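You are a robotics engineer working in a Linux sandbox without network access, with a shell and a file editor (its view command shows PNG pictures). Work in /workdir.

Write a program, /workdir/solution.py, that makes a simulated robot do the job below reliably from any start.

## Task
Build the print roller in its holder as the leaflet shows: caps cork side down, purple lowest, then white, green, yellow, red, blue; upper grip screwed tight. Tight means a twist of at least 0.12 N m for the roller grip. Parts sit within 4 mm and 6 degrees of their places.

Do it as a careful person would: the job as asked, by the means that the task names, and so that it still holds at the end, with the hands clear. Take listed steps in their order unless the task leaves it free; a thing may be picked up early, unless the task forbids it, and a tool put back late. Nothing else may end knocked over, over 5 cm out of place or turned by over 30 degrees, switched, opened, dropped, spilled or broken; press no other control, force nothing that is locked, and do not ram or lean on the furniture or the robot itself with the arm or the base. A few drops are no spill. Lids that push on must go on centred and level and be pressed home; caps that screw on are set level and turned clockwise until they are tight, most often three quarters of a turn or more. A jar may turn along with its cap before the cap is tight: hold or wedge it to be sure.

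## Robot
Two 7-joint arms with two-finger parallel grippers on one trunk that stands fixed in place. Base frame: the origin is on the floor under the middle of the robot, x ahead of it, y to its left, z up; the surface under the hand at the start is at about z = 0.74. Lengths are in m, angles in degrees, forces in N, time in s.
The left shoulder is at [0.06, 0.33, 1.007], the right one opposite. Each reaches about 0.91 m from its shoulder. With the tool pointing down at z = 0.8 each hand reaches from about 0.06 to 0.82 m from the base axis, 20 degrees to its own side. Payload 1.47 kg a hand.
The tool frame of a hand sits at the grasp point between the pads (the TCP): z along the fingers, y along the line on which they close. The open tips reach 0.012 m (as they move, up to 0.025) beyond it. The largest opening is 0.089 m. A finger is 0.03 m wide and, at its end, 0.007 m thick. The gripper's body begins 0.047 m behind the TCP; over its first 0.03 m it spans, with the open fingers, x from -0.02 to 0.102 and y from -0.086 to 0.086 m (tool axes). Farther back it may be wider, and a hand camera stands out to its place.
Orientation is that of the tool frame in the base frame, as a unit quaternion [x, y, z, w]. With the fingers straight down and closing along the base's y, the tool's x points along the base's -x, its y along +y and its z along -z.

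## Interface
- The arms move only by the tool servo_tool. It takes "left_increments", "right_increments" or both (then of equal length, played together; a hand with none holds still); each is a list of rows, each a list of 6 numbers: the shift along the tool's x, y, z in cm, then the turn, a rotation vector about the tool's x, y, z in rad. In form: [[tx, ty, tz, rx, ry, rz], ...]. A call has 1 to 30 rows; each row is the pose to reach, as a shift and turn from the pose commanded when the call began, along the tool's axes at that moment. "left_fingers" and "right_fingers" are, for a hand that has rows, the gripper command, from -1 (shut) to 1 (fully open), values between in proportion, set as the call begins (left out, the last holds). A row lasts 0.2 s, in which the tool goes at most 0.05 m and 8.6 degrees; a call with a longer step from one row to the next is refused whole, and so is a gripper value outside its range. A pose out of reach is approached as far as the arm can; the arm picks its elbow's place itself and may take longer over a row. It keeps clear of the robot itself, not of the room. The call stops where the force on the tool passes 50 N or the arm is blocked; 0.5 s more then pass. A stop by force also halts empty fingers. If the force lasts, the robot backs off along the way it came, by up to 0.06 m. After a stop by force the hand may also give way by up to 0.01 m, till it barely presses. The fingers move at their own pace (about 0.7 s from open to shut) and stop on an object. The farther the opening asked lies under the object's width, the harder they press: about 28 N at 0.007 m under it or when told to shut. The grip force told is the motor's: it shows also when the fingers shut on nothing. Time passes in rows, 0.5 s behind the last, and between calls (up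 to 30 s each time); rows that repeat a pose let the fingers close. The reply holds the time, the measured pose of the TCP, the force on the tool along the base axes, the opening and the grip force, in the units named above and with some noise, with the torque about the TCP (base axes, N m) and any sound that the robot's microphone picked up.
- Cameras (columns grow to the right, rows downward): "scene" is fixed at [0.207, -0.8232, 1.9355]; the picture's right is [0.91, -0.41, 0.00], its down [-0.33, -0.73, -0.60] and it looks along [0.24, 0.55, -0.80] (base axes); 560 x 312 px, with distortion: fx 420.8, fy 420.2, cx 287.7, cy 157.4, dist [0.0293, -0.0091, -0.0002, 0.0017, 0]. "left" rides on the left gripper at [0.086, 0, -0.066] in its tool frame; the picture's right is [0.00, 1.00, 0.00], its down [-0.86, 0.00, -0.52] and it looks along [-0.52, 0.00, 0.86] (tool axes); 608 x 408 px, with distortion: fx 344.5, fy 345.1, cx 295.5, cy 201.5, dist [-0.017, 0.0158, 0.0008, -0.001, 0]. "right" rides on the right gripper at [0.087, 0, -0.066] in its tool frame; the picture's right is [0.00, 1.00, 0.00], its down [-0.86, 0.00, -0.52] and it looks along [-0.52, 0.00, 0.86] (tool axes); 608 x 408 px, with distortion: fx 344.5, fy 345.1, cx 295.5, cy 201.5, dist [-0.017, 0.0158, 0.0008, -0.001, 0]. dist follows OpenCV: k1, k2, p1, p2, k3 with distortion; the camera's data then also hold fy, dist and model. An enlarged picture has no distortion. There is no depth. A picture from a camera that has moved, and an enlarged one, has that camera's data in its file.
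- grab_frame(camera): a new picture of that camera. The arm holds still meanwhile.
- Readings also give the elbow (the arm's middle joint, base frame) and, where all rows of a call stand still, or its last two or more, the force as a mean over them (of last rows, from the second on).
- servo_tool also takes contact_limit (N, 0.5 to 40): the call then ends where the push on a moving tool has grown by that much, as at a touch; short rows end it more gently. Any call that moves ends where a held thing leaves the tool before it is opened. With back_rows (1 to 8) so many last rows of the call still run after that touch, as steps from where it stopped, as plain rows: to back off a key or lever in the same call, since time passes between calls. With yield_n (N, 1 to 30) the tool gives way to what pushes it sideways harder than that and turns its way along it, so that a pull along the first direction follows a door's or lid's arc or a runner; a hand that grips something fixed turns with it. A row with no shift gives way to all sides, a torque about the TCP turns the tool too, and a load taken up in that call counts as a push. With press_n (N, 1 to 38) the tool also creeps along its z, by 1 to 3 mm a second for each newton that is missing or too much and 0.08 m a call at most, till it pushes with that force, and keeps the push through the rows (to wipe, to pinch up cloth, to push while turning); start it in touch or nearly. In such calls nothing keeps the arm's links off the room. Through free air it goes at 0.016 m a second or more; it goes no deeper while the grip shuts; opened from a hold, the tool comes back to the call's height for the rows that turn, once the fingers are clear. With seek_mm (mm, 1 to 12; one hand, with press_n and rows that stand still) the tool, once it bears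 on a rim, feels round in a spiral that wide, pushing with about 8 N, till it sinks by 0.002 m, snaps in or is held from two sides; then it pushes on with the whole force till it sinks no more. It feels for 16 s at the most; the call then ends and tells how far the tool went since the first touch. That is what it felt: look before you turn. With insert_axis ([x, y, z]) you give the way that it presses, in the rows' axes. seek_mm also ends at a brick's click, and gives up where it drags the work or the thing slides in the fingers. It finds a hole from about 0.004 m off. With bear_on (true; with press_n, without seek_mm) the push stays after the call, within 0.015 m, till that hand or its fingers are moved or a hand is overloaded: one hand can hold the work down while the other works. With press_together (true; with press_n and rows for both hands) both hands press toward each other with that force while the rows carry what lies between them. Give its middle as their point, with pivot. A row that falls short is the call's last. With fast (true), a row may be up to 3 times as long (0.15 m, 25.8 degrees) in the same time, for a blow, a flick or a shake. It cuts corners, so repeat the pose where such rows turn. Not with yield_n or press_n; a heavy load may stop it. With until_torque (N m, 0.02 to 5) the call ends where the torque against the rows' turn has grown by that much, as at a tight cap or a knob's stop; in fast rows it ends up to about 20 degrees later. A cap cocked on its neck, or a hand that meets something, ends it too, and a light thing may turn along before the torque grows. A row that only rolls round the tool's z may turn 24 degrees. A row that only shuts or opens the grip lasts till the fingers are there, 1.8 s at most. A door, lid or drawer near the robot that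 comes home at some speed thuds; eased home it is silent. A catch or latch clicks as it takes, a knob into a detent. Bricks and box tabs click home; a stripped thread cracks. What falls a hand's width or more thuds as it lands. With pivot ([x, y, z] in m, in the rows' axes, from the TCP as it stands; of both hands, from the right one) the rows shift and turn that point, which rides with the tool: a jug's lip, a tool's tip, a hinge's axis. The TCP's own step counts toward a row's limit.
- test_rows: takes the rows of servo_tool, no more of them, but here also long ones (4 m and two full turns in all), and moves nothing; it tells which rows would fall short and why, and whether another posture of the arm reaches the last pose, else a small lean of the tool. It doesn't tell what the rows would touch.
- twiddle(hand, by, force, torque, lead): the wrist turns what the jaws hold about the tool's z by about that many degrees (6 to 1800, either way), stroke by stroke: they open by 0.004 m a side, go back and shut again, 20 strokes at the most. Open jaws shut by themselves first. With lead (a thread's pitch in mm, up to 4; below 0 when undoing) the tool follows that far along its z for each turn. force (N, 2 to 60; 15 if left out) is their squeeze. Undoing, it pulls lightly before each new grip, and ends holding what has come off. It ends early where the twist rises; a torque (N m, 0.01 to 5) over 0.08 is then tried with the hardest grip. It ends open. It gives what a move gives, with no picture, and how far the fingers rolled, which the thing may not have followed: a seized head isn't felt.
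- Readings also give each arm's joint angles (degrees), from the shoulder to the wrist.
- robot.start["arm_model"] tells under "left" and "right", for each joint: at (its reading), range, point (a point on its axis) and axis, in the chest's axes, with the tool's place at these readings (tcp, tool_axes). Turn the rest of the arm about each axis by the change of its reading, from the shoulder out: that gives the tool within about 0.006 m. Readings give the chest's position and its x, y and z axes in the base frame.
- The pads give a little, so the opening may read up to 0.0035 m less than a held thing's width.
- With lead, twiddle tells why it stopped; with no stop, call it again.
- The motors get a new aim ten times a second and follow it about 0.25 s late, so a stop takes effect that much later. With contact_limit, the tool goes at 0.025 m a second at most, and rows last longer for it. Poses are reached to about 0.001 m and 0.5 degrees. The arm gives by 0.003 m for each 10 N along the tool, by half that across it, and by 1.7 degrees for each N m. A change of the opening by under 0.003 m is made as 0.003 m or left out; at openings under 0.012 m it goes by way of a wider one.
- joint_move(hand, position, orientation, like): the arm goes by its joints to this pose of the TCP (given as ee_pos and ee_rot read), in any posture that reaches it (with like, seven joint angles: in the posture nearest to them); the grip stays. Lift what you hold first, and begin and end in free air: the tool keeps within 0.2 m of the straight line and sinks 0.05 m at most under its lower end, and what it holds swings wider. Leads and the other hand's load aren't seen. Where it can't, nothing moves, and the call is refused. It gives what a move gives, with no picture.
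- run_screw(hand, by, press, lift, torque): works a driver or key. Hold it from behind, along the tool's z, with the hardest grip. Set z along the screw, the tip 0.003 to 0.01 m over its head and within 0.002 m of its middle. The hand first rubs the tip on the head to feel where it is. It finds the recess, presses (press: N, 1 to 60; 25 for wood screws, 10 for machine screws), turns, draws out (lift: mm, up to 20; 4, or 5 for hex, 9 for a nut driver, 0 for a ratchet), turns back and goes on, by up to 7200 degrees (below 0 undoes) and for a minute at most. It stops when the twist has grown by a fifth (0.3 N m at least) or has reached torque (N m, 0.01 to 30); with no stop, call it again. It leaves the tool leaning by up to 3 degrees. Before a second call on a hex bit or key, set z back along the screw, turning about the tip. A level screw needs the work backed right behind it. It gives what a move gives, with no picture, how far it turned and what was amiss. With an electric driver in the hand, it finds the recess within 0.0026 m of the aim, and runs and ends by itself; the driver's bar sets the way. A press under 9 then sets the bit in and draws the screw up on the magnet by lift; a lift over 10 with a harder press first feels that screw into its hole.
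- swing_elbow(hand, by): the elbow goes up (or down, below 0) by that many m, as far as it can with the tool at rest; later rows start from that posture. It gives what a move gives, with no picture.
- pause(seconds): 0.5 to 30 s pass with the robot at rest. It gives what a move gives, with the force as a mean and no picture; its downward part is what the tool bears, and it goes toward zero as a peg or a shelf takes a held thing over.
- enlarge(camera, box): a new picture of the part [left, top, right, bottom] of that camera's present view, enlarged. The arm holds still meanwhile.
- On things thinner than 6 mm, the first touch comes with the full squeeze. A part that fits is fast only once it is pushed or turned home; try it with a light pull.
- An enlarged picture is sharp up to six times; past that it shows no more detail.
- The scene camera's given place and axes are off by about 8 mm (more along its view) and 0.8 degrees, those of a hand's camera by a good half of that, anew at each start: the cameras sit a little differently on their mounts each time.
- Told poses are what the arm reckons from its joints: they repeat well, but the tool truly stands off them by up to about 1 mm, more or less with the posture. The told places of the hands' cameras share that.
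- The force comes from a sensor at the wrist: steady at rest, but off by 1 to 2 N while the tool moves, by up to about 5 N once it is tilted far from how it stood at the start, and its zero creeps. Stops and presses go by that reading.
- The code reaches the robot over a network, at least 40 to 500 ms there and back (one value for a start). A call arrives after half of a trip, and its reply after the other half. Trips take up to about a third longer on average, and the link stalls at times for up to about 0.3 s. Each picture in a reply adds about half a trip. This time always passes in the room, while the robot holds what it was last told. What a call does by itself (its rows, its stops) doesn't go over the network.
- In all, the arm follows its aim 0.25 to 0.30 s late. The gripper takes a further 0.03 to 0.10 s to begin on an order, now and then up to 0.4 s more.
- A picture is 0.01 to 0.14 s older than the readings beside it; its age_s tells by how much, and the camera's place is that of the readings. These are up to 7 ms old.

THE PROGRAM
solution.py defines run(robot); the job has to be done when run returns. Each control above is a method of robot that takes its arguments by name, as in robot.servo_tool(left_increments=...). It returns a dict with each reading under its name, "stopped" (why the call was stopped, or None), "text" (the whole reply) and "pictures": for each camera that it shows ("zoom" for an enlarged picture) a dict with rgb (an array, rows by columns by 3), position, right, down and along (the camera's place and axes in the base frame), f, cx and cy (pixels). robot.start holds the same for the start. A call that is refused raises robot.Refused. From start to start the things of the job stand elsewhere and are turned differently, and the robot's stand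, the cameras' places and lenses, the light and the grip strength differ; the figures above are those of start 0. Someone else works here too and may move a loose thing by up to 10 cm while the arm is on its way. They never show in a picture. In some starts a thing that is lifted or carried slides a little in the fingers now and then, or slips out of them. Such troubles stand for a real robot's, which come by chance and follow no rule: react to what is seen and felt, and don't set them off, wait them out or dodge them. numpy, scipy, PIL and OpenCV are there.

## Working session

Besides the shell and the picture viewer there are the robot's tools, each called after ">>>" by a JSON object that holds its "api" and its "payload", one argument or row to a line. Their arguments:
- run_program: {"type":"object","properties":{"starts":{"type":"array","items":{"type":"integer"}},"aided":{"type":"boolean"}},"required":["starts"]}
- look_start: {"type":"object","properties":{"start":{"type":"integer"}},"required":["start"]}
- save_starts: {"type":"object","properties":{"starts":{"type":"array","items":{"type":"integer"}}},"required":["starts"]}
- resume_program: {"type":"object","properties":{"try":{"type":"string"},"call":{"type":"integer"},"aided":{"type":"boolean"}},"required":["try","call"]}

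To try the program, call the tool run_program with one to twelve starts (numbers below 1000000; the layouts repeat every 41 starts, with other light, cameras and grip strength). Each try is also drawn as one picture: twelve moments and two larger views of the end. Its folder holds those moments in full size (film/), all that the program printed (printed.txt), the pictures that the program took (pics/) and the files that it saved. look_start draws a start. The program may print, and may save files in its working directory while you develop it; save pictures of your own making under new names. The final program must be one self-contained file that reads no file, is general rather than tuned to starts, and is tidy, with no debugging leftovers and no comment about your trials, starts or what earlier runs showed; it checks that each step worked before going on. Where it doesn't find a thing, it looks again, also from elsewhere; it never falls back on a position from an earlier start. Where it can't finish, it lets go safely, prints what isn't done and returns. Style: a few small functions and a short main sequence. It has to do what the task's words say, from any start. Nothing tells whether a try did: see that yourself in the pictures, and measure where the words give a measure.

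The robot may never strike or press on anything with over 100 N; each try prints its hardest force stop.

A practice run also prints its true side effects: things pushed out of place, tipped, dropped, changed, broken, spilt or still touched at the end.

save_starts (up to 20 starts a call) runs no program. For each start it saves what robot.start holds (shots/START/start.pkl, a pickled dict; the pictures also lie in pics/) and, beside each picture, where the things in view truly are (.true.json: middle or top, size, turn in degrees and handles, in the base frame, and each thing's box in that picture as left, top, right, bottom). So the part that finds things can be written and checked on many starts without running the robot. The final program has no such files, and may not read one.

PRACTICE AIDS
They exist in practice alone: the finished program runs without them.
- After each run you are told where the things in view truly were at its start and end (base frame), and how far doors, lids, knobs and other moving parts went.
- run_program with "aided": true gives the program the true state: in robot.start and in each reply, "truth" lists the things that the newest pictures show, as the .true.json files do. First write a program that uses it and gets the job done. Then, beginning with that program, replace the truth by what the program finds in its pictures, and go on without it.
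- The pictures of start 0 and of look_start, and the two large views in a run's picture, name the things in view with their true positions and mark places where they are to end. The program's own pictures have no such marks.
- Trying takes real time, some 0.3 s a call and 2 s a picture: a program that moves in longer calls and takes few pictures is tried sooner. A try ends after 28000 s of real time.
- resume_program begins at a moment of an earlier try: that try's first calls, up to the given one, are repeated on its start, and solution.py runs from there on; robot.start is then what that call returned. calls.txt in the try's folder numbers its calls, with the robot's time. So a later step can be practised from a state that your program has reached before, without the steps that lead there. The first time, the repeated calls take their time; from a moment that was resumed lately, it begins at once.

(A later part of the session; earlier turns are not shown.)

```bash
cd /workdir; ls; ls src runs; cat src/a_geom.py src/b_shape.py
```

```text
E0.pkl
an1.py
dims.py
dims2.py
kin.py
lib0.py
mont.py
pics
runs
shots
solution.py
src
start0
t1.py
t2.py
t3.py
v
vis.py
runs:
003_start0
004_start0
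005_start0
006_start0
007_start0

src:
a_geom.py
b_shape.py
c_view.py
d_arm.py
import itertools

import cv2
import numpy as np
from scipy.optimize import least_squares
from scipy.spatial.transform import Rotation

MM = 0.001
DEG = np.pi / 180
UP = np.array([0.0, 0.0, 1.0])


# ---------------------------------------------------------------- poses (4 x 4 matrices)

def frame(rotation=None, at=(0, 0, 0)):
    pose = np.eye(4)
    if rotation is not None:
        pose[:3, :3] = rotation
    pose[:3, 3] = at
    return pose


def shift(x=0.0, y=0.0, z=0.0):
    return frame(at=(x, y, z))


def rotation_by(vector):
    return cv2.Rodrigues(np.asarray(vector, float))[0]


def turn(axis, degrees):
    return frame(rotation_by(np.eye(3)["xyz".index(axis)] * degrees * DEG))


def nudge(step):
    """The pose of a six-vector: a shift, then a rotation vector."""
    return frame(rotation_by(step[3:]), step[:3])


def as_step(pose):
    return np.r_[pose[:3, 3], Rotation.from_matrix(pose[:3, :3]).as_rotvec()]


def inverse(pose):
    return frame(pose[:3, :3].T, -pose[:3, :3].T @ pose[:3, 3])


def carried(pose, points):
    return np.asarray(points) @ pose[:3, :3].T + pose[:3, 3]


def heading(vector):
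    return np.arctan2(vector[1], vector[0]) / DEG


def wrapped(angle, period=360.0):
    return (angle + period / 2) % period - period / 2


def leaning(azimuth, lean):
    """Fingers down, leaning toward the azimuth, with the camera on the upper side."""
    return turn("z", azimuth) @ turn("y", -lean) @ turn("x", 180)


# ---------------------------------------------------------------- shapes (drawn in mm)

def polygon(radius, corners):
    angles = np.arange(corners) * 2 * np.pi / corners
    return radius * MM * np.column_stack([np.cos(angles), np.sin(angles)])


def circle(diameter):
    return polygon(diameter / 2, 48)


def hexagon(across_flats):
    return polygon(across_flats / np.sqrt(3), 6)


def rectangle(x0, x1, y0, y1):
    return np.array([[x0, y0], [x1, y0], [x1, y1], [x0, y1]]) * MM


class Prism:
    """A convex outline drawn up along z, with or without a hole through it."""

    def __init__(self, outline, low, high, hole=None):
        self.outline, self.low, self.high = outline, low * MM, high * MM
        self.hole = None if hole is None else Prism(hole, low, high)
        sides = np.roll(outline, -1, 0) - outline
        normals = np.column_stack([sides[:, 1], -sides[:, 0], 0 * sides[:, 0]])
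        normals /= np.linalg.norm(normals, axis=1, keepdims=True)
        self.limits = np.r_[(normals[:, :2] * outline).sum(1), self.high, -self.low]
        self.normals = np.vstack([normals, UP, -UP])

    def crossed(self, starts, ways):
        """The share of each ray that runs through material."""
        rate = ways @ self.normals.T + 1e-12
        reach = (self.limits - starts @ self.normals.T) / rate
        share = np.where(rate > 0, reach, 1).min(1).clip(max=1) - np.where(rate < 0, reach, 0).max(1)
        return share.clip(0) - (self.hole.crossed(starts, ways) if self.hole else 0)

    def distance(self, points):
        beyond = points @ self.normals.T - self.limits
        aside, along = beyond[:, :-2].max(1), beyond[:, -2:].max(1)
        return np.hypot(aside.clip(0), along.clip(0)) + np.maximum(aside, along).clip(max=0)

    def long_edges(self, eye):
        corners = self.outline
        if len(corners) > 6:
            radius = np.linalg.norm(corners[0])
            aside = np.arccos(radius / max(radius, np.linalg.norm(eye[:2])))
            angles = heading(eye) * DEG + np.array([-aside, aside])
            corners = radius * np.column_stack([np.cos(angles), np.sin(angles)])
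        long = self.high - self.low > 15 * MM
        return [(np.r_[c, self.low], np.r_[c, self.high]) for c in corners if long]


class Shape:
    """Prisms along z, and the rims (outline, z) that show as edges on them."""

    def __init__(self, prisms, rims=()):
        self.prisms = [Prism(*prism) for prism in prisms]
        self.rims = [np.column_stack([outline, np.full(len(outline), z * MM)]) for outline, z in rims]

    def distance(self, points):
        return np.min([prism.distance(points) for prism in self.prisms], 0)

    def hides(self, points, eye):
        ways = eye - points
        crossed = np.max([prism.crossed(points, ways) for prism in self.prisms], 0)
        return crossed * np.linalg.norm(ways, axis=1) > 0.3 * MM

    def edges(self, eye):
        """Points on the edges that show from the eye, and their directions."""
        lines = [line for rim in self.rims for line in zip(rim, np.roll(rim, -1, 0))]
        lines += [line for prism in self.prisms for line in prism.long_edges(eye)]
        first, last = np.array(lines).transpose(1, 0, 2)
        lengths = np.linalg.norm(last - first, axis=1)
        counts = np.clip(np.round(lengths / (1.2 * MM)), 1, 24).astype(int)
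        line = np.repeat(np.arange(len(counts)), counts)
        share = np.concatenate([(np.arange(n) + 1) / (n + 1) for n in counts])
        points = first[line] + share[:, None] * (last - first)[line]
        shown = ~self.hides(points, eye)
        return points[shown], ((last - first) / lengths[:, None])[line][shown]


def box(x0, x1, y0, y1, z0, z1):
    return Shape([(rectangle(x0, x1, y0, y1), z0, z1)])


def washer(outline, hole, height):
    return Shape([(outline, 0, height, hole)], itertools.product([outline, hole], [0, height]))


PLATE = rectangle(-40, 40, -60, 60)
HOLDER = Shape([(PLATE, 0, 8), (circle(52.2), 8, 45.6, hexagon(22.7))],
               [(PLATE, 0), (PLATE, 8), (circle(52.2), 8), (circle(52.2), 45.7), (hexagon(22.7), 45.2)])
AXLE = Shape([(hexagon(22.1), 1.2, 70), (circle(7.6), 70, 199), (circle(7), 199, 208)],
             [(hexagon(22.1), 1.2), (hexagon(22.1), 70), (circle(7.6), 70), (circle(5.5), 209)])
CORE = Shape([(circle(36.1), 0, 8), (hexagon(16), 8, 127.7), (hexagon(13.4), 127.7, 129)],
             [(circle(36.1), 0), (circle(36.1), 8), (hexagon(16), 8), (hexagon(16), 127.7),
              (hexagon(13.4), 129), (circle(8.6), 129)])
CAP = Shape([(circle(40.2), 0, 2, hexagon(16.75)), (circle(38.7), 2, 11.7, hexagon(16.75))],
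            [(circle(40.2), 0), (circle(38.7), 11.7), (hexagon(16.75), 0), (hexagon(16.75), 12)])
RING = washer(circle(31.1), circle(19.25), 8)
DISC = washer(circle(36.2), hexagon(16.8), 8)
GRIP = Shape([(hexagon(22.1), 0, 68.6), (hexagon(19.1), 68.6, 70.1)],
             [(hexagon(22.1), 0), (circle(8.4), 0), (hexagon(22.1), 68.6), (hexagon(19.1), 70.1)])
```

```bash
cd /workdir; cat src/c_view.py src/d_arm.py
```

```text
# ---------------------------------------------------------------- fitting shapes to pictures

class View:
    """A picture without distortion, with its camera's pose and the things that stand in its way."""

    def __init__(self, picture, mount_error, screens=()):
        self.f, self.centre = picture["f"], np.array([picture["cx"], picture["cy"]])
        self.rgb = picture["rgb"]
        if "dist" in picture:
            plain = np.array([[self.f, 0, self.centre[0]], [0, self.f, self.centre[1]], [0, 0, 1]])
            lens = plain.copy()
            lens[1, 1] = picture["fy"]
            self.rgb = cv2.undistort(self.rgb, lens, np.asarray(picture["dist"], float), None, plain)
        axes = np.column_stack([picture["right"], picture["down"], picture["along"]])
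        self.told = frame(Rotation.from_matrix(axes).as_matrix(), picture["position"])
        self.pose = self.told @ mount_error
        self.screens = list(screens)

    def project(self, points):
        local = carried(inverse(self.pose), points)
        return self.centre + self.f * local[..., :2] / np.maximum(local[..., 2:], 1e-3)

    def shows(self, points):
        pixels = self.project(points)
        shown = ((pixels > 4) & (pixels < np.array(self.rgb.shape[1::-1]) - 5)).all(1)
        for shape, pose in self.screens:
            back = inverse(pose)
            shown &= ~shape.hides(carried(back, points), carried(back, self.pose[:3, 3]))
        return shown

    def pixels_per_m(self, point):
        return self.f / max(carried(inverse(self.pose), point)[2], 0.02)

    def sample(self, image, pixels):
        pixels = np.asarray(pixels, np.float32)
        return cv2.remap(image, pixels[..., 0], pixels[..., 1], cv2.INTER_LINEAR,
                         borderMode=cv2.BORDER_REPLICATE)

    def outline(self, shape, pose):
        """The shape's visible edge points (in its own frame), their pixels and their normals."""
        points, ways = shape.edges(carried(inverse(pose), self.pose[:3, 3]))
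        shown = self.shows(carried(pose, points))
        points, ways = points[shown], ways[shown]
        pixels = self.project(carried(pose, points))
        along = self.project(carried(pose, points + 0.1 * MM * ways)) - pixels
        along /= np.linalg.norm(along, axis=1, keepdims=True) + 1e-12
        return points, pixels, along[:, ::-1] * [1, -1]

    def smooth(self, blur):
        """The picture on a scale that evens out light and shade, and the grain of its gradient."""
        image = cv2.GaussianBlur(np.sqrt(self.rgb.astype(np.float32) + 4), (0, 0), blur)
        grain = np.median(np.linalg.norm(image[::4, 2::4] - image[::4, :-2:4], axis=2)) / 2
        return image, max(grain, 0.004)


def best_overlap(view, shape, guesses, reach):
    """Slides each guess across the picture, up to reach, to where its edges match best."""
    scale = view.pixels_per_m(guesses[0][:3, 3])
    stride = max(1.0, 0.4 * MM * scale, reach * scale / 20)
    image, grain = view.smooth(stride)
    dy, dx = np.gradient(image, axis=(0, 1))
    tensor = np.dstack([(dx * dx).sum(2), (dx * dy).sum(2), (dy * dy).sum(2)])
    span = np.arange(-int(reach * scale / stride), int(reach * scale / stride) + 1) * stride
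    moves = np.array(list(itertools.product(span, span)))
    best = (-1.0, guesses[0])
    for guess in guesses:
        points, pixels, normals = view.outline(shape, guess)
        if len(points) < 8:
            continue
        xx, xy, yy = view.sample(tensor, pixels[:, None] + moves).transpose(2, 0, 1)
        nx, ny = normals[:, :1], normals[:, 1:]
        across = xx * nx * nx + 2 * xy * nx * ny + yy * ny * ny
        whole = xx + yy + (3 * grain) ** 2
        scores = ((across / whole) ** 4 * whole ** 0.2).mean(0)
        if scores.max() > best[0]:
            depth = carried(inverse(view.pose), carried(guess, points))[:, 2].mean()
            move = view.pose[:3, :2] @ moves[scores.argmax()] * depth / view.f
            best = (scores.max(), shift(*move) @ guess)
    return best[1]


def edge_offsets(view, image, pixels, normals, window):
    """For each pixel, how far along its normal the likeliest edge lies, and how strong it is."""
    steps = np.arange(-int(window) - 2, int(window) + 3)
    along = normals[:, ::-1] * [1, -1]
    line = pixels[:, None] + steps[:, None] * normals[:, None]
    profile = np.mean([view.sample(image, line + k * along[:, None]) for k in (-1.5, 0, 1.5)], 0)
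    slope = np.linalg.norm(profile[:, 2:] - profile[:, :-2], axis=2) / 2
    before, here, after = slope[:, :-2], slope[:, 1:-1], slope[:, 2:]
    peaks = np.where((here >= before) & (here > after), here, 0)
    pick = np.arange(len(pixels)), (np.sqrt(peaks) * np.exp(-(steps[2:-2] / window) ** 2)).argmax(1)
    bend = np.minimum(before[pick] - 2 * here[pick] + after[pick], -1e-9)
    fraction = np.clip((before[pick] - after[pick]) / (2 * bend), -0.5, 0.5)
    return steps[2:-2][pick[1]] + fraction, peaks[pick]


def fit_edges(view, shape, start, expected, spread):
    """Refines a pose, held near the expected one by the spread (mm, degrees; along its own axes).

    Returns the pose and the share of the shape's visible edges that the picture confirms."""
    spread = np.asarray(spread) * np.repeat([MM, DEG], 3)
    scale = view.pixels_per_m(start[:3, 3])
    image, grain = view.smooth(max(0.8, 0.08 * MM * scale))
    step = as_step(inverse(expected) @ start)
    for width in (1.6, 1.2, 0.9, 0.7, 0.5, 0.4, 0.4):
        points, pixels, normals = view.outline(shape, expected @ nudge(step))
        if len(points) < 12:
            return start, 0.0
        window = max(2.0, width * MM * scale)
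        offsets, strength = edge_offsets(view, image, pixels, normals, window)
        trust = strength ** 2 / (strength ** 2 + (4 * grain) ** 2)
        moved = [view.project(carried(expected @ nudge(step + d), points)) for d in np.eye(6) * 1e-5]
        rates = np.column_stack([((m - pixels) * normals).sum(1) for m in moved]) / 1e-5
        noise = max(1.0, 0.3 * MM * scale)
        change = np.zeros(6)
        for _ in range(4):
            misses = offsets - rates @ change
            weights = trust / (1 + (misses / (0.4 * window)) ** 2) ** 2 / noise ** 2
            normal = rates.T @ (rates * weights[:, None]) + np.diag(spread ** -2.0)
            change = np.linalg.solve(normal, rates.T @ (weights * offsets) - step / spread ** 2)
        step += change
    confirmed = (np.abs(misses) < max(1.0, 0.25 * MM * scale)) & (strength > 3 * grain)
    return expected @ nudge(step), confirmed.mean()


# ---------------------------------------------------------------- the arms

class Trouble(Exception):
    """A step did not work."""


HOME = np.array([10, -35, 0, 130, 0, 65, 0]) * DEG
CAMERA = shift(0.086, 0, -0.066) @ turn("y", -31.1) @ turn("z", 90)
FULL_OPENING = 0.089


def tip_length(opening):
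    """How far the finger tips reach beyond the TCP; they swing forward as they close."""
    return np.sqrt(0.054 ** 2 - ((opening - 0.018) / 2) ** 2) - 0.029


def finger_shape(opening):
    gap, tip = opening / 2 / MM, tip_length(opening) / MM
    blocks = [(15.5, 0, 7.5, tip - 45, tip + 0.5), (9, 7, 13, tip - 45, tip - 7), (11, 2, 40, -70, tip - 38)]
    return Shape([(rectangle(-half, half, *sorted([side * (gap + inner), side * (gap + outer)])), low, high)
                  for half, inner, outer, low, high in blocks for side in (-1, 1)])


def hand_balls(opening):
    """Balls (x, y, z, radius) that cover the hand, in the tool frame."""
    gap, tip = opening / 2 / MM, tip_length(opening) / MM
    half = [(x, gap + 4, tip - back, 4.5) for x in (-10.5, 0, 10.5) for back in (4.5, 14, 26, 38)]
    half += [(0, gap + 8, tip - 24, 9), (0, gap + 10, tip - 44, 13), (0, gap + 28, -66, 18),
             (0, 30, -70, 25), (0, 22, -100, 32), (0, 14, -130, 38)]
    middle = [(0, 0, -70, 25), (-40, 0, -83, 21), (-40, 0, -103, 21), (88, 0, -68, 22), (66, 0, -85, 11),
              (48, 0, -98, 11), (0, 0, -165, 55), (0, 0, -210, 52), (0, 0, -250, 52)]
    return np.array(half + [(x, -y, z, radius) for x, y, z, radius in half] + middle) * MM


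def placed(pose, balls):
    return np.column_stack([carried(pose, balls[:, :3]), balls[:, 3]])


class Chain:
    """An arm's kinematics, from the model that the robot tells."""

    def __init__(self, start, side):
        model = start["arm_model"][side]
        chest = frame(np.array(start["chest axes"]).T, start["chest position"])
        self.zero, self.range = np.array(model["at"]) * DEG, np.array(model["range"]) * DEG
        self.points = carried(chest, model["point"])
        self.axes = np.array(model["axis"]) @ chest[:3, :3].T
        self.axes /= np.linalg.norm(self.axes, axis=1, keepdims=True)
        self.tool = chest @ frame(np.array(model["tool_axes"]).T, model["tcp"])
        self.shoulder = self.points[0]

    def forward(self, joints):
        """The tool's pose, and each joint's point and axis."""
        pose, points, axes = np.eye(4), [], []
        for point, axis, angle in zip(self.points, self.axes, joints - self.zero):
            points.append(pose[:3, :3] @ point + pose[:3, 3])
            axes.append(pose[:3, :3] @ axis)
            swing = rotation_by(axis * angle)
            pose = pose @ frame(swing, point - swing @ point)
        return pose @ self.tool, np.array(points), np.array(axes)

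    def solve(self, target, joints, ease=0.0):
        """Joints near the given ones that reach the target, or None. Ease draws them to a plain posture."""
        low, high = self.range[:, 0] + 6 * DEG, self.range[:, 1] - 6 * DEG
        low[3] = 27 * DEG
        for count in range(60):
            pose, points, axes = self.forward(joints)
            miss = np.r_[target[:3, 3] - pose[:3, 3], 0.2 * cv2.Rodrigues(target[:3, :3] @ pose[:3, :3].T)[0][:, 0]]
            easing = ease if count < 25 else 0.0
            if not easing and np.linalg.norm(miss) < 0.2 * MM:
                return joints
            rates = np.vstack([np.cross(axes, pose[:3, 3] - points).T, 0.2 * axes.T])
            back = rates.T @ np.linalg.inv(rates @ rates.T + 1e-5 * np.eye(6))
            pull = -easing * joints * [0.3, 0, 1, 0, 0.3, 0, 0.1]
            change = back @ miss + pull - back @ (rates @ pull)
            joints = np.clip(joints + change * min(1, 0.3 / np.abs(change).max()), low, high)
        return None

    def postures(self, target):
        """Elbow-up postures that reach the target, the plainest first."""
        way = target[:3, 3] - 0.247 * target[:3, 2] - self.shoulder
        if np.linalg.norm(way) > 0.725:
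            return
        swing = heading(way) * self.axes[0, 2]
        for roll, bend in ((0, 30), (80, 50), (-80, 50), (140, 60), (-140, 60)):
            seed = np.array([swing, 15, 0, 110, roll, bend, 0]) * DEG
            pose, _, axes = self.forward(seed)
            twist = np.arctan2(np.cross(pose[:3, 1], target[:3, 1]) @ axes[6], pose[:3, 1] @ target[:3, 1])
            seed[6] = np.clip(twist, -160 * DEG, 160 * DEG)
            joints = self.solve(target, seed, ease=0.3)
            if joints is not None and abs(joints[2]) < 75 * DEG and abs(joints[0]) < 110 * DEG:
                yield joints

    def balls(self, joints, hand):
        """Balls that cover the forearm and the hand."""
        pose, points, _ = self.forward(joints)
        forearm = np.column_stack([np.linspace(points[3], points[5], 6), np.linspace(0.075, 0.06, 6)])
        return np.vstack([forearm, placed(pose, hand)])


class Arm:
    """One arm with its hand and camera; it keeps the last readings and the pose last commanded."""

    def __init__(self, robot, side):
        self.robot, self.side = robot, side
        self.chain = Chain(robot.start, side)
        self.mount, self.mount_error = CAMERA, np.eye(4)
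        self.load = np.zeros((0, 4))
        self.note(robot.start)

    def note(self, reply, aim=None):
        def read(name):
            return np.array(reply[f"{self.side}_{name}"], float)

        self.pose = frame(Rotation.from_quat(read("ee_rot")).as_matrix(), read("ee_pos"))
        self.joints, self.opening = read("joint angles") * DEG, float(read("opening"))
        self.force, self.moment = read("ft_force"), read("moment")
        arrived = aim is not None and not reply["stopped"] and self.gap_to(aim) < 3 * MM
        self.aim = aim if arrived else self.pose
        return reply

    def gap_to(self, target):
        step = as_step(inverse(self.pose) @ target)
        return np.linalg.norm(step[:3]) + 0.08 * np.linalg.norm(step[3:])

    def balls(self, joints):
        return self.chain.balls(joints, np.vstack([hand_balls(self.opening), self.load]))

    def play(self, poses, opening=None, **options):
        """One call through these poses; returns why it stopped, or None."""
        rows = [as_step(inverse(self.aim) @ pose) * [100, 100, 100, 1, 1, 1] for pose in poses]
        options[f"{self.side}_increments"] = np.array(rows).tolist()
        if opening is not None:
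            options[f"{self.side}_fingers"] = float(np.clip(2 * opening / FULL_OPENING - 1, -1, 1))
        return self.note(self.robot.servo_tool(**options), poses[-1])["stopped"]

    def slide(self, target, pace=0.03, **options):
        """Moves the tool in a straight line, by pace a row; returns why it stopped, or None."""
        start, step = self.aim, as_step(inverse(self.aim) @ target)
        count = int(max(np.linalg.norm(step[:3]) / pace, np.linalg.norm(step[3:]) / (6 * DEG))) + 1
        poses = [start @ nudge(step * (k + 1) / count) for k in range(count)]
        for first in range(0, count, 30):
            stopped = self.play(poses[first:first + 30], **options)
            if stopped:
                return stopped
        return None

    def set_fingers(self, opening):
        self.play([self.aim] * 2, opening)

    def swing(self, joints):
        """Goes by the joints to a posture; returns why it stopped, or None."""
        target = self.chain.forward(joints)[0]
        reply = self.robot.joint_move(hand=self.side, position=target[:3, 3].tolist(), like=(joints / DEG).tolist(),
                                      orientation=Rotation.from_matrix(target[:3, :3]).as_quat().tolist())
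        return self.note(reply, target)["stopped"]

    def look(self, at=None):
        """A picture from the hand's camera, enlarged on the balls (x, y, z, radius) if any are given."""
        if at is None:
            picture = self.robot.grab_frame(camera=self.side)["pictures"][self.side]
        else:
            picture = self.robot.enlarge(camera=self.side, box=self.box_round(np.array(at)))["pictures"]["zoom"]
        view = View(picture, self.mount_error)
        view.tool = view.told @ inverse(self.mount)
        view.screens.append((finger_shape(self.opening), view.tool))
        return view

    def box_round(self, balls):
        picture = self.robot.start["pictures"][self.side]
        size = np.array(picture["rgb"].shape[1::-1])
        local = carried(inverse(self.pose @ self.mount @ self.mount_error), balls[:, :3])
        pixels = np.array([picture["cx"], picture["cy"]]) + picture["f"] * local[:, :2] / local[:, 2:]
        radii = picture["f"] * balls[:, 3:] / local[:, 2:]
        low, high = (pixels - radii).min(0), (pixels + radii).max(0)
        half = size * np.clip(((high - low) / size).max(), 1 / 6, 0.98) / 2
        middle = np.clip((low + high) / 2, half, size - half)
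        return [int(edge) for edge in np.r_[middle - half, middle + half]]
```

View /workdir/start0/pics/000_scene.png

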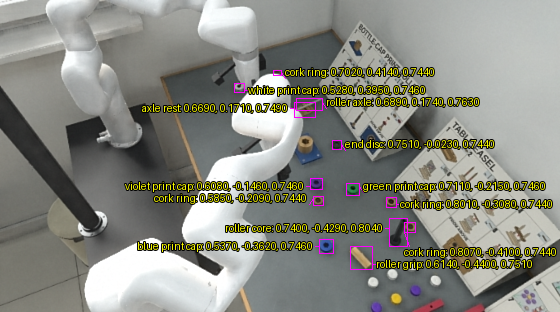

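```bash
cd /workdir; cat shots/0/pics/000_scene.true.json | head -c 3500; echo; ls runs/00*/ ; ls runs/004_start0/pics | head -50; cat solution.py | head -80; cat mont.py; cat an1.py
```

```text
{"time_s": 0.0, "things": [{"name": "roller axle", "centre": [0.689, 0.174, 0.763], "size": [0.022, 0.025, 0.209], "yaw": -172.0, "tilt": 90, "foot_top_z": [0.752, 0.774], "box": [296, 98, 322, 110]}, {"name": "roller core", "centre": [0.74, -0.429, 0.804], "size": [0.036, 0.036, 0.129], "yaw": -24.0, "tilt": 0, "foot_top_z": [0.74, 0.869], "box": [389, 218, 407, 246]}, {"name": "violet print cap", "centre": [0.608, -0.146, 0.746], "size": [0.041, 0.042, 0.012], "yaw": 178.0, "tilt": 0, "foot_top_z": [0.74, 0.752], "box": [310, 178, 322, 189]}, {"name": "cork ring", "centre": [0.585, -0.209, 0.744], "size": [0.031, 0.031, 0.008], "yaw": -7.0, "tilt": 0, "foot_top_z": [0.74, 0.748], "box": [313, 196, 323, 205]}, {"name": "white print cap", "centre": [0.528, 0.395, 0.746], "size": [0.041, 0.042, 0.012], "yaw": -57.0, "tilt": 0, "foot_top_z": [0.74, 0.752], "box": [234, 83, 244, 92]}, {"name": "cork ring", "centre": [0.702, 0.414, 0.744], "size": [0.031, 0.031, 0.008], "yaw": 147.0, "tilt": 0, "foot_top_z": [0.74, 0.748], "box": [273, 70, 281, 75]}, {"name": "green print cap", "centre": [0.711, -0.215, 0.746], "size": [0.041, 0.042, 0.012], "yaw": 104.0, "tilt": 0, "foot_top_z": [0.74, 0.752], "box": [346, 183, 359, 195]}, {"name": "cork ring", "centre": [0.801, -0.308, 0.744], "size": [0.031, 0.031, 0.008], "yaw": 147.0, "tilt": 0, "foot_top_z": [0.74, 0.748], "box": [386, 197, 396, 207]}, {"name": "yellow print cap", "centre": [0.514, 0.152, 0.746], "size": [0.041, 0.042, 0.012], "yaw": -117.0, "tilt": 0, "foot_top_z": [0.74, 0.752]}, {"name": "cork ring", "centre": [0.48, 0.249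, 0.744], "size": [0.031, 0.031, 0.008], "yaw": 12.0, "tilt": 0, "foot_top_z": [0.74, 0.748]}, {"name": "red print cap", "centre": [0.68, 0.29, 0.746], "size": [0.041, 0.042, 0.012], "yaw": 93.0, "tilt": 0, "foot_top_z": [0.74, 0.752]}, {"name": "cork ring", "centre": [0.807, -0.41, 0.744], "size": [0.031, 0.031, 0.008], "yaw": -110.0, "tilt": 0, "foot_top_z": [0.74, 0.748], "box": [404, 222, 415, 232]}, {"name": "blue print cap", "centre": [0.537, -0.362, 0.746], "size": [0.041, 0.042, 0.012], "yaw": 179.0, "tilt": 0, "foot_top_z": [0.74, 0.752], "box": [319, 239, 333, 253]}, {"name": "end disc", "centre": [0.751, -0.023, 0.744], "size": [0.035, 0.036, 0.008], "yaw": -7.0, "tilt": 0, "foot_top_z": [0.74, 0.748], "box": [332, 140, 341, 149]}, {"name": "roller grip", "centre": [0.614, -0.44, 0.751], "size": [0.022, 0.025, 0.07], "yaw": -76.0, "tilt": 90, "foot_top_z": [0.74, 0.762], "box": [350, 246, 372, 269]}, {"name": "axle rest", "centre": [0.669, 0.171, 0.749], "size": [0.05, 0.16, 0.019], "yaw": -82.0, "tilt": 0, "foot_top_z": [0.74, 0.759], "box": [294, 102, 315, 117]}]}
runs/003_start0/:
calls.txt
film
film.png
pics
printed.txt
solution.py

runs/004_start0/:
calls.txt
film
film.png
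pics
printed.txt
solution.py

runs/005_start0/:
calls.txt
film
film.png
pics
printed.txt
solution.py

runs/006_start0/:
calls.txt
film
film.png
log.pkl
pics
printed.txt
solution.py

runs/007_start0/:
calls.txt
film
film.png
pics
printed.txt
solution.py
000_left.json
000_left.png
000_right.json
000_right.png
000_scene.json
000_scene.png
003_left.json
003_left.png
004_zoom.json
004_zoom.png
005_zoom.json
005_zoom.png
006_zoom.json
006_zoom.png
007_zoom.json
007_zoom.png
012_left.json
012_left.png
013_zoom.json
013_zoom.png
018_left.json
018_left.png
019_zoom.json
019_zoom.png
024_left.json
024_left.png
025_zoom.json
025_zoom.png
030_left.json
030_left.png
031_zoom.json
031_zoom.png
036_left.json
036_left.png
037_zoom.json
037_zoom.png
042_left.json
042_left.png
043_zoom.json
043_zoom.png
048_left.json
048_left.png
049_zoom.json
049_zoom.png
054_left.json
054_left.png
055_zoom.json
055_zoom.png
061_right.json
061_right.png
import numpy as np, cv2
from scipy.spatial.transform import Rotation as Rot, Slerp
DOWN = np.diag([-1.0, 1.0, -1.0])
def Rz(d): return Rot.from_euler('z', d, degrees=True).as_matrix()
def Ry(d): return Rot.from_euler('y', d, degrees=True).as_matrix()
def Rx(d): return Rot.from_euler('x', d, degrees=True).as_matrix()
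class Arm:
    def __init__(s, robot, side):
        s.robot, s.side = robot, side
        s.r = robot.start
        s.p = np.array(s.r[side+'_ee_pos']); s.R = Rot.from_quat(s.r[side+'_ee_rot']).as_matrix()
    def upd(s, r):
        s.r = r
        s.p = np.array(r[s.side+'_ee_pos']); s.R = Rot.from_quat(r[s.side+'_ee_rot']).as_matrix()
    def go(s, p, R=None, fingers=None, step=0.04, **kw):
        R = s.R if R is None else R
        for it in range(4):
            d = s.R.T @ (np.array(p)-s.p); w = Rot.from_matrix(s.R.T@R).as_rotvec()
            n = int(max(1, np.ceil(np.linalg.norm(d)/step), np.ceil(np.degrees(np.linalg.norm(w))/8)))
            m = min(n, 30)
            rows = [list(np.r_[d*100, w]*(k+1)/n) for k in range(m)]
            a = {s.side+'_increments': rows}
            if fingers is not None: a[s.side+'_fingers'] = fingers
            r = s.robot.servo_tool(**a, **kw)
            s.upd(r)
            if m == n or r['stopped']: break
        return r
def save(name, pic):
    cv2.imwrite(name+'.png', pic['rgb'][:, :, ::-1])
def proj(pic, P):
    d = np.array(P)-pic['position']
    z = d@pic['along']
    return np.array([pic['cx']+pic['f']*(d@pic['right'])/z, pic['cy']+pic['f']*(d@pic['down'])/z])
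def look(robot, A, P, dist=0.15, pitch=0, yaw=0, half=0.04, off=-0.1):
    """camera looks at P; pitch = tool lean"""
    R = Rz(yaw) @ Ry(pitch) @ DOWN
    al = np.array([-0.517,0,0.856]); dn = np.array([-0.856,0,-0.517])
    cam = np.array(P) - R@(al+off*dn)*dist
    p = cam - R@np.array([0.086,0,-0.066])
    A.go([A.p[0],A.p[1],max(A.p[2],0.97)])
    A.go([p[0],p[1],max(p[2],0.97)], R)
    A.go(p, R)
    pic = robot.grab_frame(camera=A.side)['pictures'][A.side]
    u,v = proj(pic, P); h = half/dist*pic['f']
    z = robot.enlarge(camera=A.side, box=[int(u-1.5*h),int(v-h),int(u+1.5*h),int(v+h)])
    print(P, A.p, z['text'])
def pose(az, lean):
    """tool leaning outward along azimuth az, camera on the outer/upper side"""
    return Rz(az) @ Ry(-lean) @ np.diag([1.0,-1.0,-1.0])
def jm(A, p, R, like=None):
    kw = {} if like is None else {'like': [float(x) for x in like]}
    r = A.robot.joint_move(hand=A.side, position=[float(x) for x in p], orientation=[float(x) for x in Rot.from_matrix(R).as_quat()], **kw)
    A.upd(r); print('jm', r['time_s'], r['stopped'], A.p, r[A.side+'_joint angles']); return r
import pickle
LOG=[]
def shoot(A, tag, P=None, half=None):
    if half is None:
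        pic=A.robot.grab_frame(camera=A.side)['pictures'][A.side]
    else:
        R=A.R; cam=A.p+R@np.array([0.086,0,-0.066]); al=R@np.array([-0.5165,0,0.856]); dn=R@np.array([-0.856,0,-0.5165]); rt=R[:,1]
        d=np.array(P)-cam; z=d@al; u=295+345*(d@rt)/z; v=201+345*(d@dn)/z; h=min(200,max(34,half/z*345))
        u=np.clip(u,1.5*h+1,607-1.5*h); v=np.clip(v,h+1,407-h)
        pic=A.robot.enlarge(camera=A.side, box=[int(u-1.5*h),int(v-h),int(u+1.5*h),int(v+h)])['pictures']['zoom']
    LOG.append(dict(tag=tag,side=A.side,pic=pic,p=A.p.copy(),R=A.R.copy(),w=A.r[A.side+'_opening'],q=A.r[A.side+'_joint angles']))
    return pic
def dump(): pickle.dump(LOG,open('log.pkl','wb'))
def aim(A,P,az,lean,dist,off=-0.1,safe=None):
    R=pose(az,lean)
    al = np.array([-0.517,0,0.856]); dn = np.array([-0.856,0,-0.517])
    p = np.array(P) - R@(al+off*dn)*dist - R@np.array([0.086,0,-0.066])
    if safe:
        A.go([A.p[0],A.p[1],max(A.p[2],safe)]); A.go([p[0],p[1],max(p[2],safe)],R)
    A.go(p,R); A.go(p,R)
    e=np.linalg.norm(A.p-p)
    if e>0.003: print('short',P,az,lean,round(e,3))
def run(robot):
    np.set_printoptions(suppress=True,linewidth=200)
    L = Arm(robot, 'left'); A = Arm(robot, 'right')
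    jm(L, [0.35,0.3,1.05], pose(0,20), [10,0,0,110,0,70,10])
    jm(A, [0.63,0.0,0.97], pose(30,30), [30,20,0,100,0,30,0])
import sys, cv2, numpy as np
def mont(files, out, cols=3, scale=1.0):
    ims=[cv2.imread(f) if isinstance(f,str) else f for f in files]
    ims=[cv2.resize(i,None,fx=scale,fy=scale,interpolation=cv2.INTER_CUBIC if scale>1 else cv2.INTER_AREA) for i in ims]
    h=max(i.shape[0] for i in ims); w=max(i.shape[1] for i in ims)
    rows=(len(ims)+cols-1)//cols
    M=np.zeros((rows*h,cols*w,3),np.uint8)
    for k,i in enumerate(ims):
        M[k//cols*h:k//cols*h+i.shape[0],k%cols*w:k%cols*w+i.shape[1]]=i
    cv2.imwrite(out,M)
if __name__=='__main__':
    mont(sys.argv[4:],sys.argv[1],int(sys.argv[2]),float(sys.argv[3]))
import json,pickle,numpy as np,cv2
def ray(pic,uv):
    K=np.array([[pic['f'],0,pic['cx']],[0,pic.get('fy',pic['f']),pic['cy']],[0,0,1]])
    n=cv2.undistortPoints(np.array(uv,float).reshape(-1,1,2),K,np.array(pic.get('dist',np.zeros(5)))).reshape(-1,2)
    return n[:,:1]*pic['right']+n[:,1:]*pic['down']+pic['along']
def proj(pic,P):
    d=np.array(P).reshape(-1,3)-pic['position']
    c=np.stack([d@pic['right'],d@pic['down'],d@pic['along']],1)
    K=np.array([[pic['f'],0,pic['cx']],[0,pic.get('fy',pic['f']),pic['cy']],[0,0,1]])
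    return cv2.projectPoints(c,np.zeros(3),np.zeros(3),K,np.array(pic.get('dist',np.zeros(5))))[0].reshape(-1,2)
def top(pic,z=0.745,res=0.002,x=(0.25,1.1),y=(-0.75,0.75)):
    X,Y=np.meshgrid(np.arange(x[1],x[0],-res),np.arange(y[1],y[0],-res),indexing='ij')
    P=np.stack([X,Y,0*X+z],-1).reshape(-1,3)
    d=P-pic['position']; c=np.stack([d@pic['right'],d@pic['down'],d@pic['along']],1)
    uv=proj(pic,P); bad=(c[:,2]<0.01)|(np.abs(c[:,0]/c[:,2])>1.2)|(np.abs(c[:,1]/c[:,2])>1)
    uv[bad]=-10
    uv=uv.reshape(X.shape+(2,)).astype(np.float32)
    return cv2.remap(pic['rgb'],uv[...,0],uv[...,1],cv2.INTER_LINEAR)
if __name__=='__main__':
  ims=[]
  for s in range(30):
    st=pickle.load(open(f'shots/{s}/start.pkl','rb'))
    T=json.load(open(f'shots/{s}/pics/000_scene.true.json'))['things']
    far=[]
    for t in T:
        if 'bottle' in t['name'] or 'rest' in t['name']: continue
        c=np.array(t['centre'][:2]); d=min(np.linalg.norm(c-[0.06,0.33]),np.linalg.norm(c-[0.06,-0.33]))
        far.append((round(d,3),t['name']))
    far.sort(reverse=True)
    res=[]
    for cam in ('left','right','scene'):
        im=top(st['pictures'][cam])
        hsv=cv2.cvtColor(im,cv2.COLOR_RGB2HSV)
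        m=((hsv[...,0]>98)&(hsv[...,0]<116)&(hsv[...,1]>110)&(hsv[...,2]>40)).astype(np.uint8)
        m[:130]=0
        m=cv2.morphologyEx(m,cv2.MORPH_CLOSE,np.ones((3,3)))
        cs=cv2.findContours(m,cv2.RETR_EXTERNAL,cv2.CHAIN_APPROX_NONE)[0]
        for c in cs:
            (u,v),(w,h),a=cv2.minAreaRect(c)
            if max(w,h)>52 and min(w,h)>33: res.append((cam[0],round(1.1-v*0.002,3),round(0.75-u*0.002,3),round(w*2),round(h*2),round(a)))
    print(s,[(float(a),b) for a,b in far[:2]],res[:2], np.round(st['left_ee_pos'],2),np.round(st['right_ee_pos'],2))
    ims.append(top(st['pictures']['scene'])[:,:,::-1])
  from mont import mont
  mont(ims[:12],'v/a.png',3,0.8)
```

```bash
cd /workdir; ls -t v | head -60; cat dims.py | head -120
```

```text
a.png
b.png
from vis import *
import pickle,sys
from mont import mont
np.set_printoptions(precision=3,suppress=True,linewidth=160)
L=pickle.load(open('runs/006_start0/log.pkl','rb'))
def draw(view,shape,pose):
    im=cv2.resize(view.rgb[:,:,::-1],None,fx=2,fy=2,interpolation=cv2.INTER_CUBIC)
    _,px,n=view.outline(shape,pose)
    for p in px: cv2.circle(im,(int(round((p[0]*2+.5)*8)),int(round((p[1]*2+.5)*8))),10,(255,0,255),-1,cv2.LINE_AA,3)
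    return im
def holder(d):
    px,py,pz,D,H,af,af2,ch=d
    plate=rectangle(-px/2,px/2,-py/2,py/2)
    return Shape([(plate,0,pz,None),(circle(D),pz,H-ch,hexagon(af)),(circle(D),H-ch,H,hexagon(af2))],[(plate,0),(plate,pz),(circle(D),pz),(circle(D),H),(hexagon(af),H-ch),(hexagon(af2),H)])
def fitdims(views,make,d0,poses,sd,free=None,widths=(1.5,1,0.7,0.5,0.4,0.3,0.3)):
    """joint fit of dims and one pose per view; sd prior on dims"""
    d=np.array(d0,float); poses=list(poses); n=len(d); sd=np.array(sd,float)
    for width in widths:
        rows=[];ys=[];ws=[]
        for k,(v,P) in enumerate(zip(views,poses)):
            sh=make(d); eye=carried(inverse(P),v.pose[:3,3])
            sc=v.pixels_per_m(P[:3,3]); img,gr=v.smooth(max(0.8,0.08*MM*sc))
            hid=Shape.hides; 
            Shape.hides=lambda s,p,e:np.zeros(len(p),bool)
            allp,allw=sh.edges(eye)
            dp=[]
            for i in range(n):
                dd=d.copy(); dd[i]+=1e-4; q=make(dd).edges(eye)[0]; dp.append(q if len(q)==len(allp) else allp)
            Shape.hides=hid
            m=~sh.hides(allp,eye)&v.shows(carried(P,allp))
            pts=allp[m]; px=v.project(carried(P,pts)); al=v.project(carried(P,pts+1e-4*allw[m]))-px; al/=np.linalg.norm(al,axis=1)[:,None]; nr=al[:,::-1]*[1,-1]
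            win=max(2,width*MM*sc); off,st=edge_offsets(v,img,px,nr,win)
            J=np.zeros((len(pts),n+6*len(views)))
            for i in range(n): J[:,i]=((v.project(carried(P,dp[i][m]))-px)*nr).sum(1)/1e-4
            for i,e in enumerate(np.eye(6)*1e-5): J[:,n+6*k+i]=((v.project(carried(P@nudge(e),pts))-px)*nr).sum(1)/1e-5
            rows.append(J); ys.append(off); ws.append(np.c_[st**2/(st**2+(4*gr)**2),np.full(len(off),win)])
        J=np.vstack(rows);y=np.concatenate(ys);w=np.vstack(ws); x=np.zeros(J.shape[1])
        ps=np.array(free if free is not None else [5,5,5,3,3,3])*np.repeat([MM,DEG],3)
        pr=np.r_[sd,np.tile(ps,len(views))]**-2.
        for _ in range(5):
            r=y-J@x; ww=w[:,0]/(1+(r/(0.4*w[:,1]))**2)**2
            x=np.linalg.solve(J.T@(J*ww[:,None])+np.diag(pr),J.T@(ww*y)-pr*np.r_[d-d0,np.zeros(6*len(views))])
        d=d+x[:n]; poses=[P@nudge(x[n+6*k:n+6*k+6]) for k,P in enumerate(poses)]
    return d,poses,np.median(np.abs(r))
def handeye(views,poses):
    seen=[inverse(v.pose)@P for v,P in zip(views,poses)]
    H0=shift(*poses[0][:3,3])
    def res(x):
        E=nudge(x[:6]); H=H0@nudge(np.r_[x[6:9],0,0,x[9]])
        return np.concatenate([as_step(inverse(H)@v.told@E@s)/np.repeat([0.5*MM,0.1*DEG],3) for v,s in zip(views,seen)]+[x[:6]/np.repeat([4*MM,0.4*DEG],3)])
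    r=least_squares(res,np.zeros(10),x_scale=1e-3)
    return r.x,H0[:3,3]+r.x[6:9],r.fun[:-6].reshape(-1,6)*np.repeat([.5,.1],3)
if __name__=='__main__':
  E={}
  for side in('left','right'):
    views=[View(l['pic'],np.eye(4)) for l in L if l['tag']=='holderz' and l['side']==side]
    d0=[80,120,6,50,41,22.6,25.6,1.5]
    sh=holder(d0); G=shift(0.638,0.005,0.74)
    poses=[best_overlap(v,sh,[G],0.01) for v in views]
    d,poses,r=fitdims(views,holder,d0,poses,[2,0.001,2,3,3,1,1,1],widths=(4,3,2,1.5,1,0.7,0.5,0.4,0.3,0.3))
    print(side,d,r)
    x,H,res=handeye(views,poses); print(x[:3]*1000,x[3:6]/DEG,H*1000,x[9]/DEG); print(res)
    E[side]=nudge(x[:6])
  pickle.dump(E,open('E0.pkl','wb'))
  mont([draw(v,holder(d),P) for v,P in zip(views,poses)][1:7],'v/a.png',3,0.5)
```

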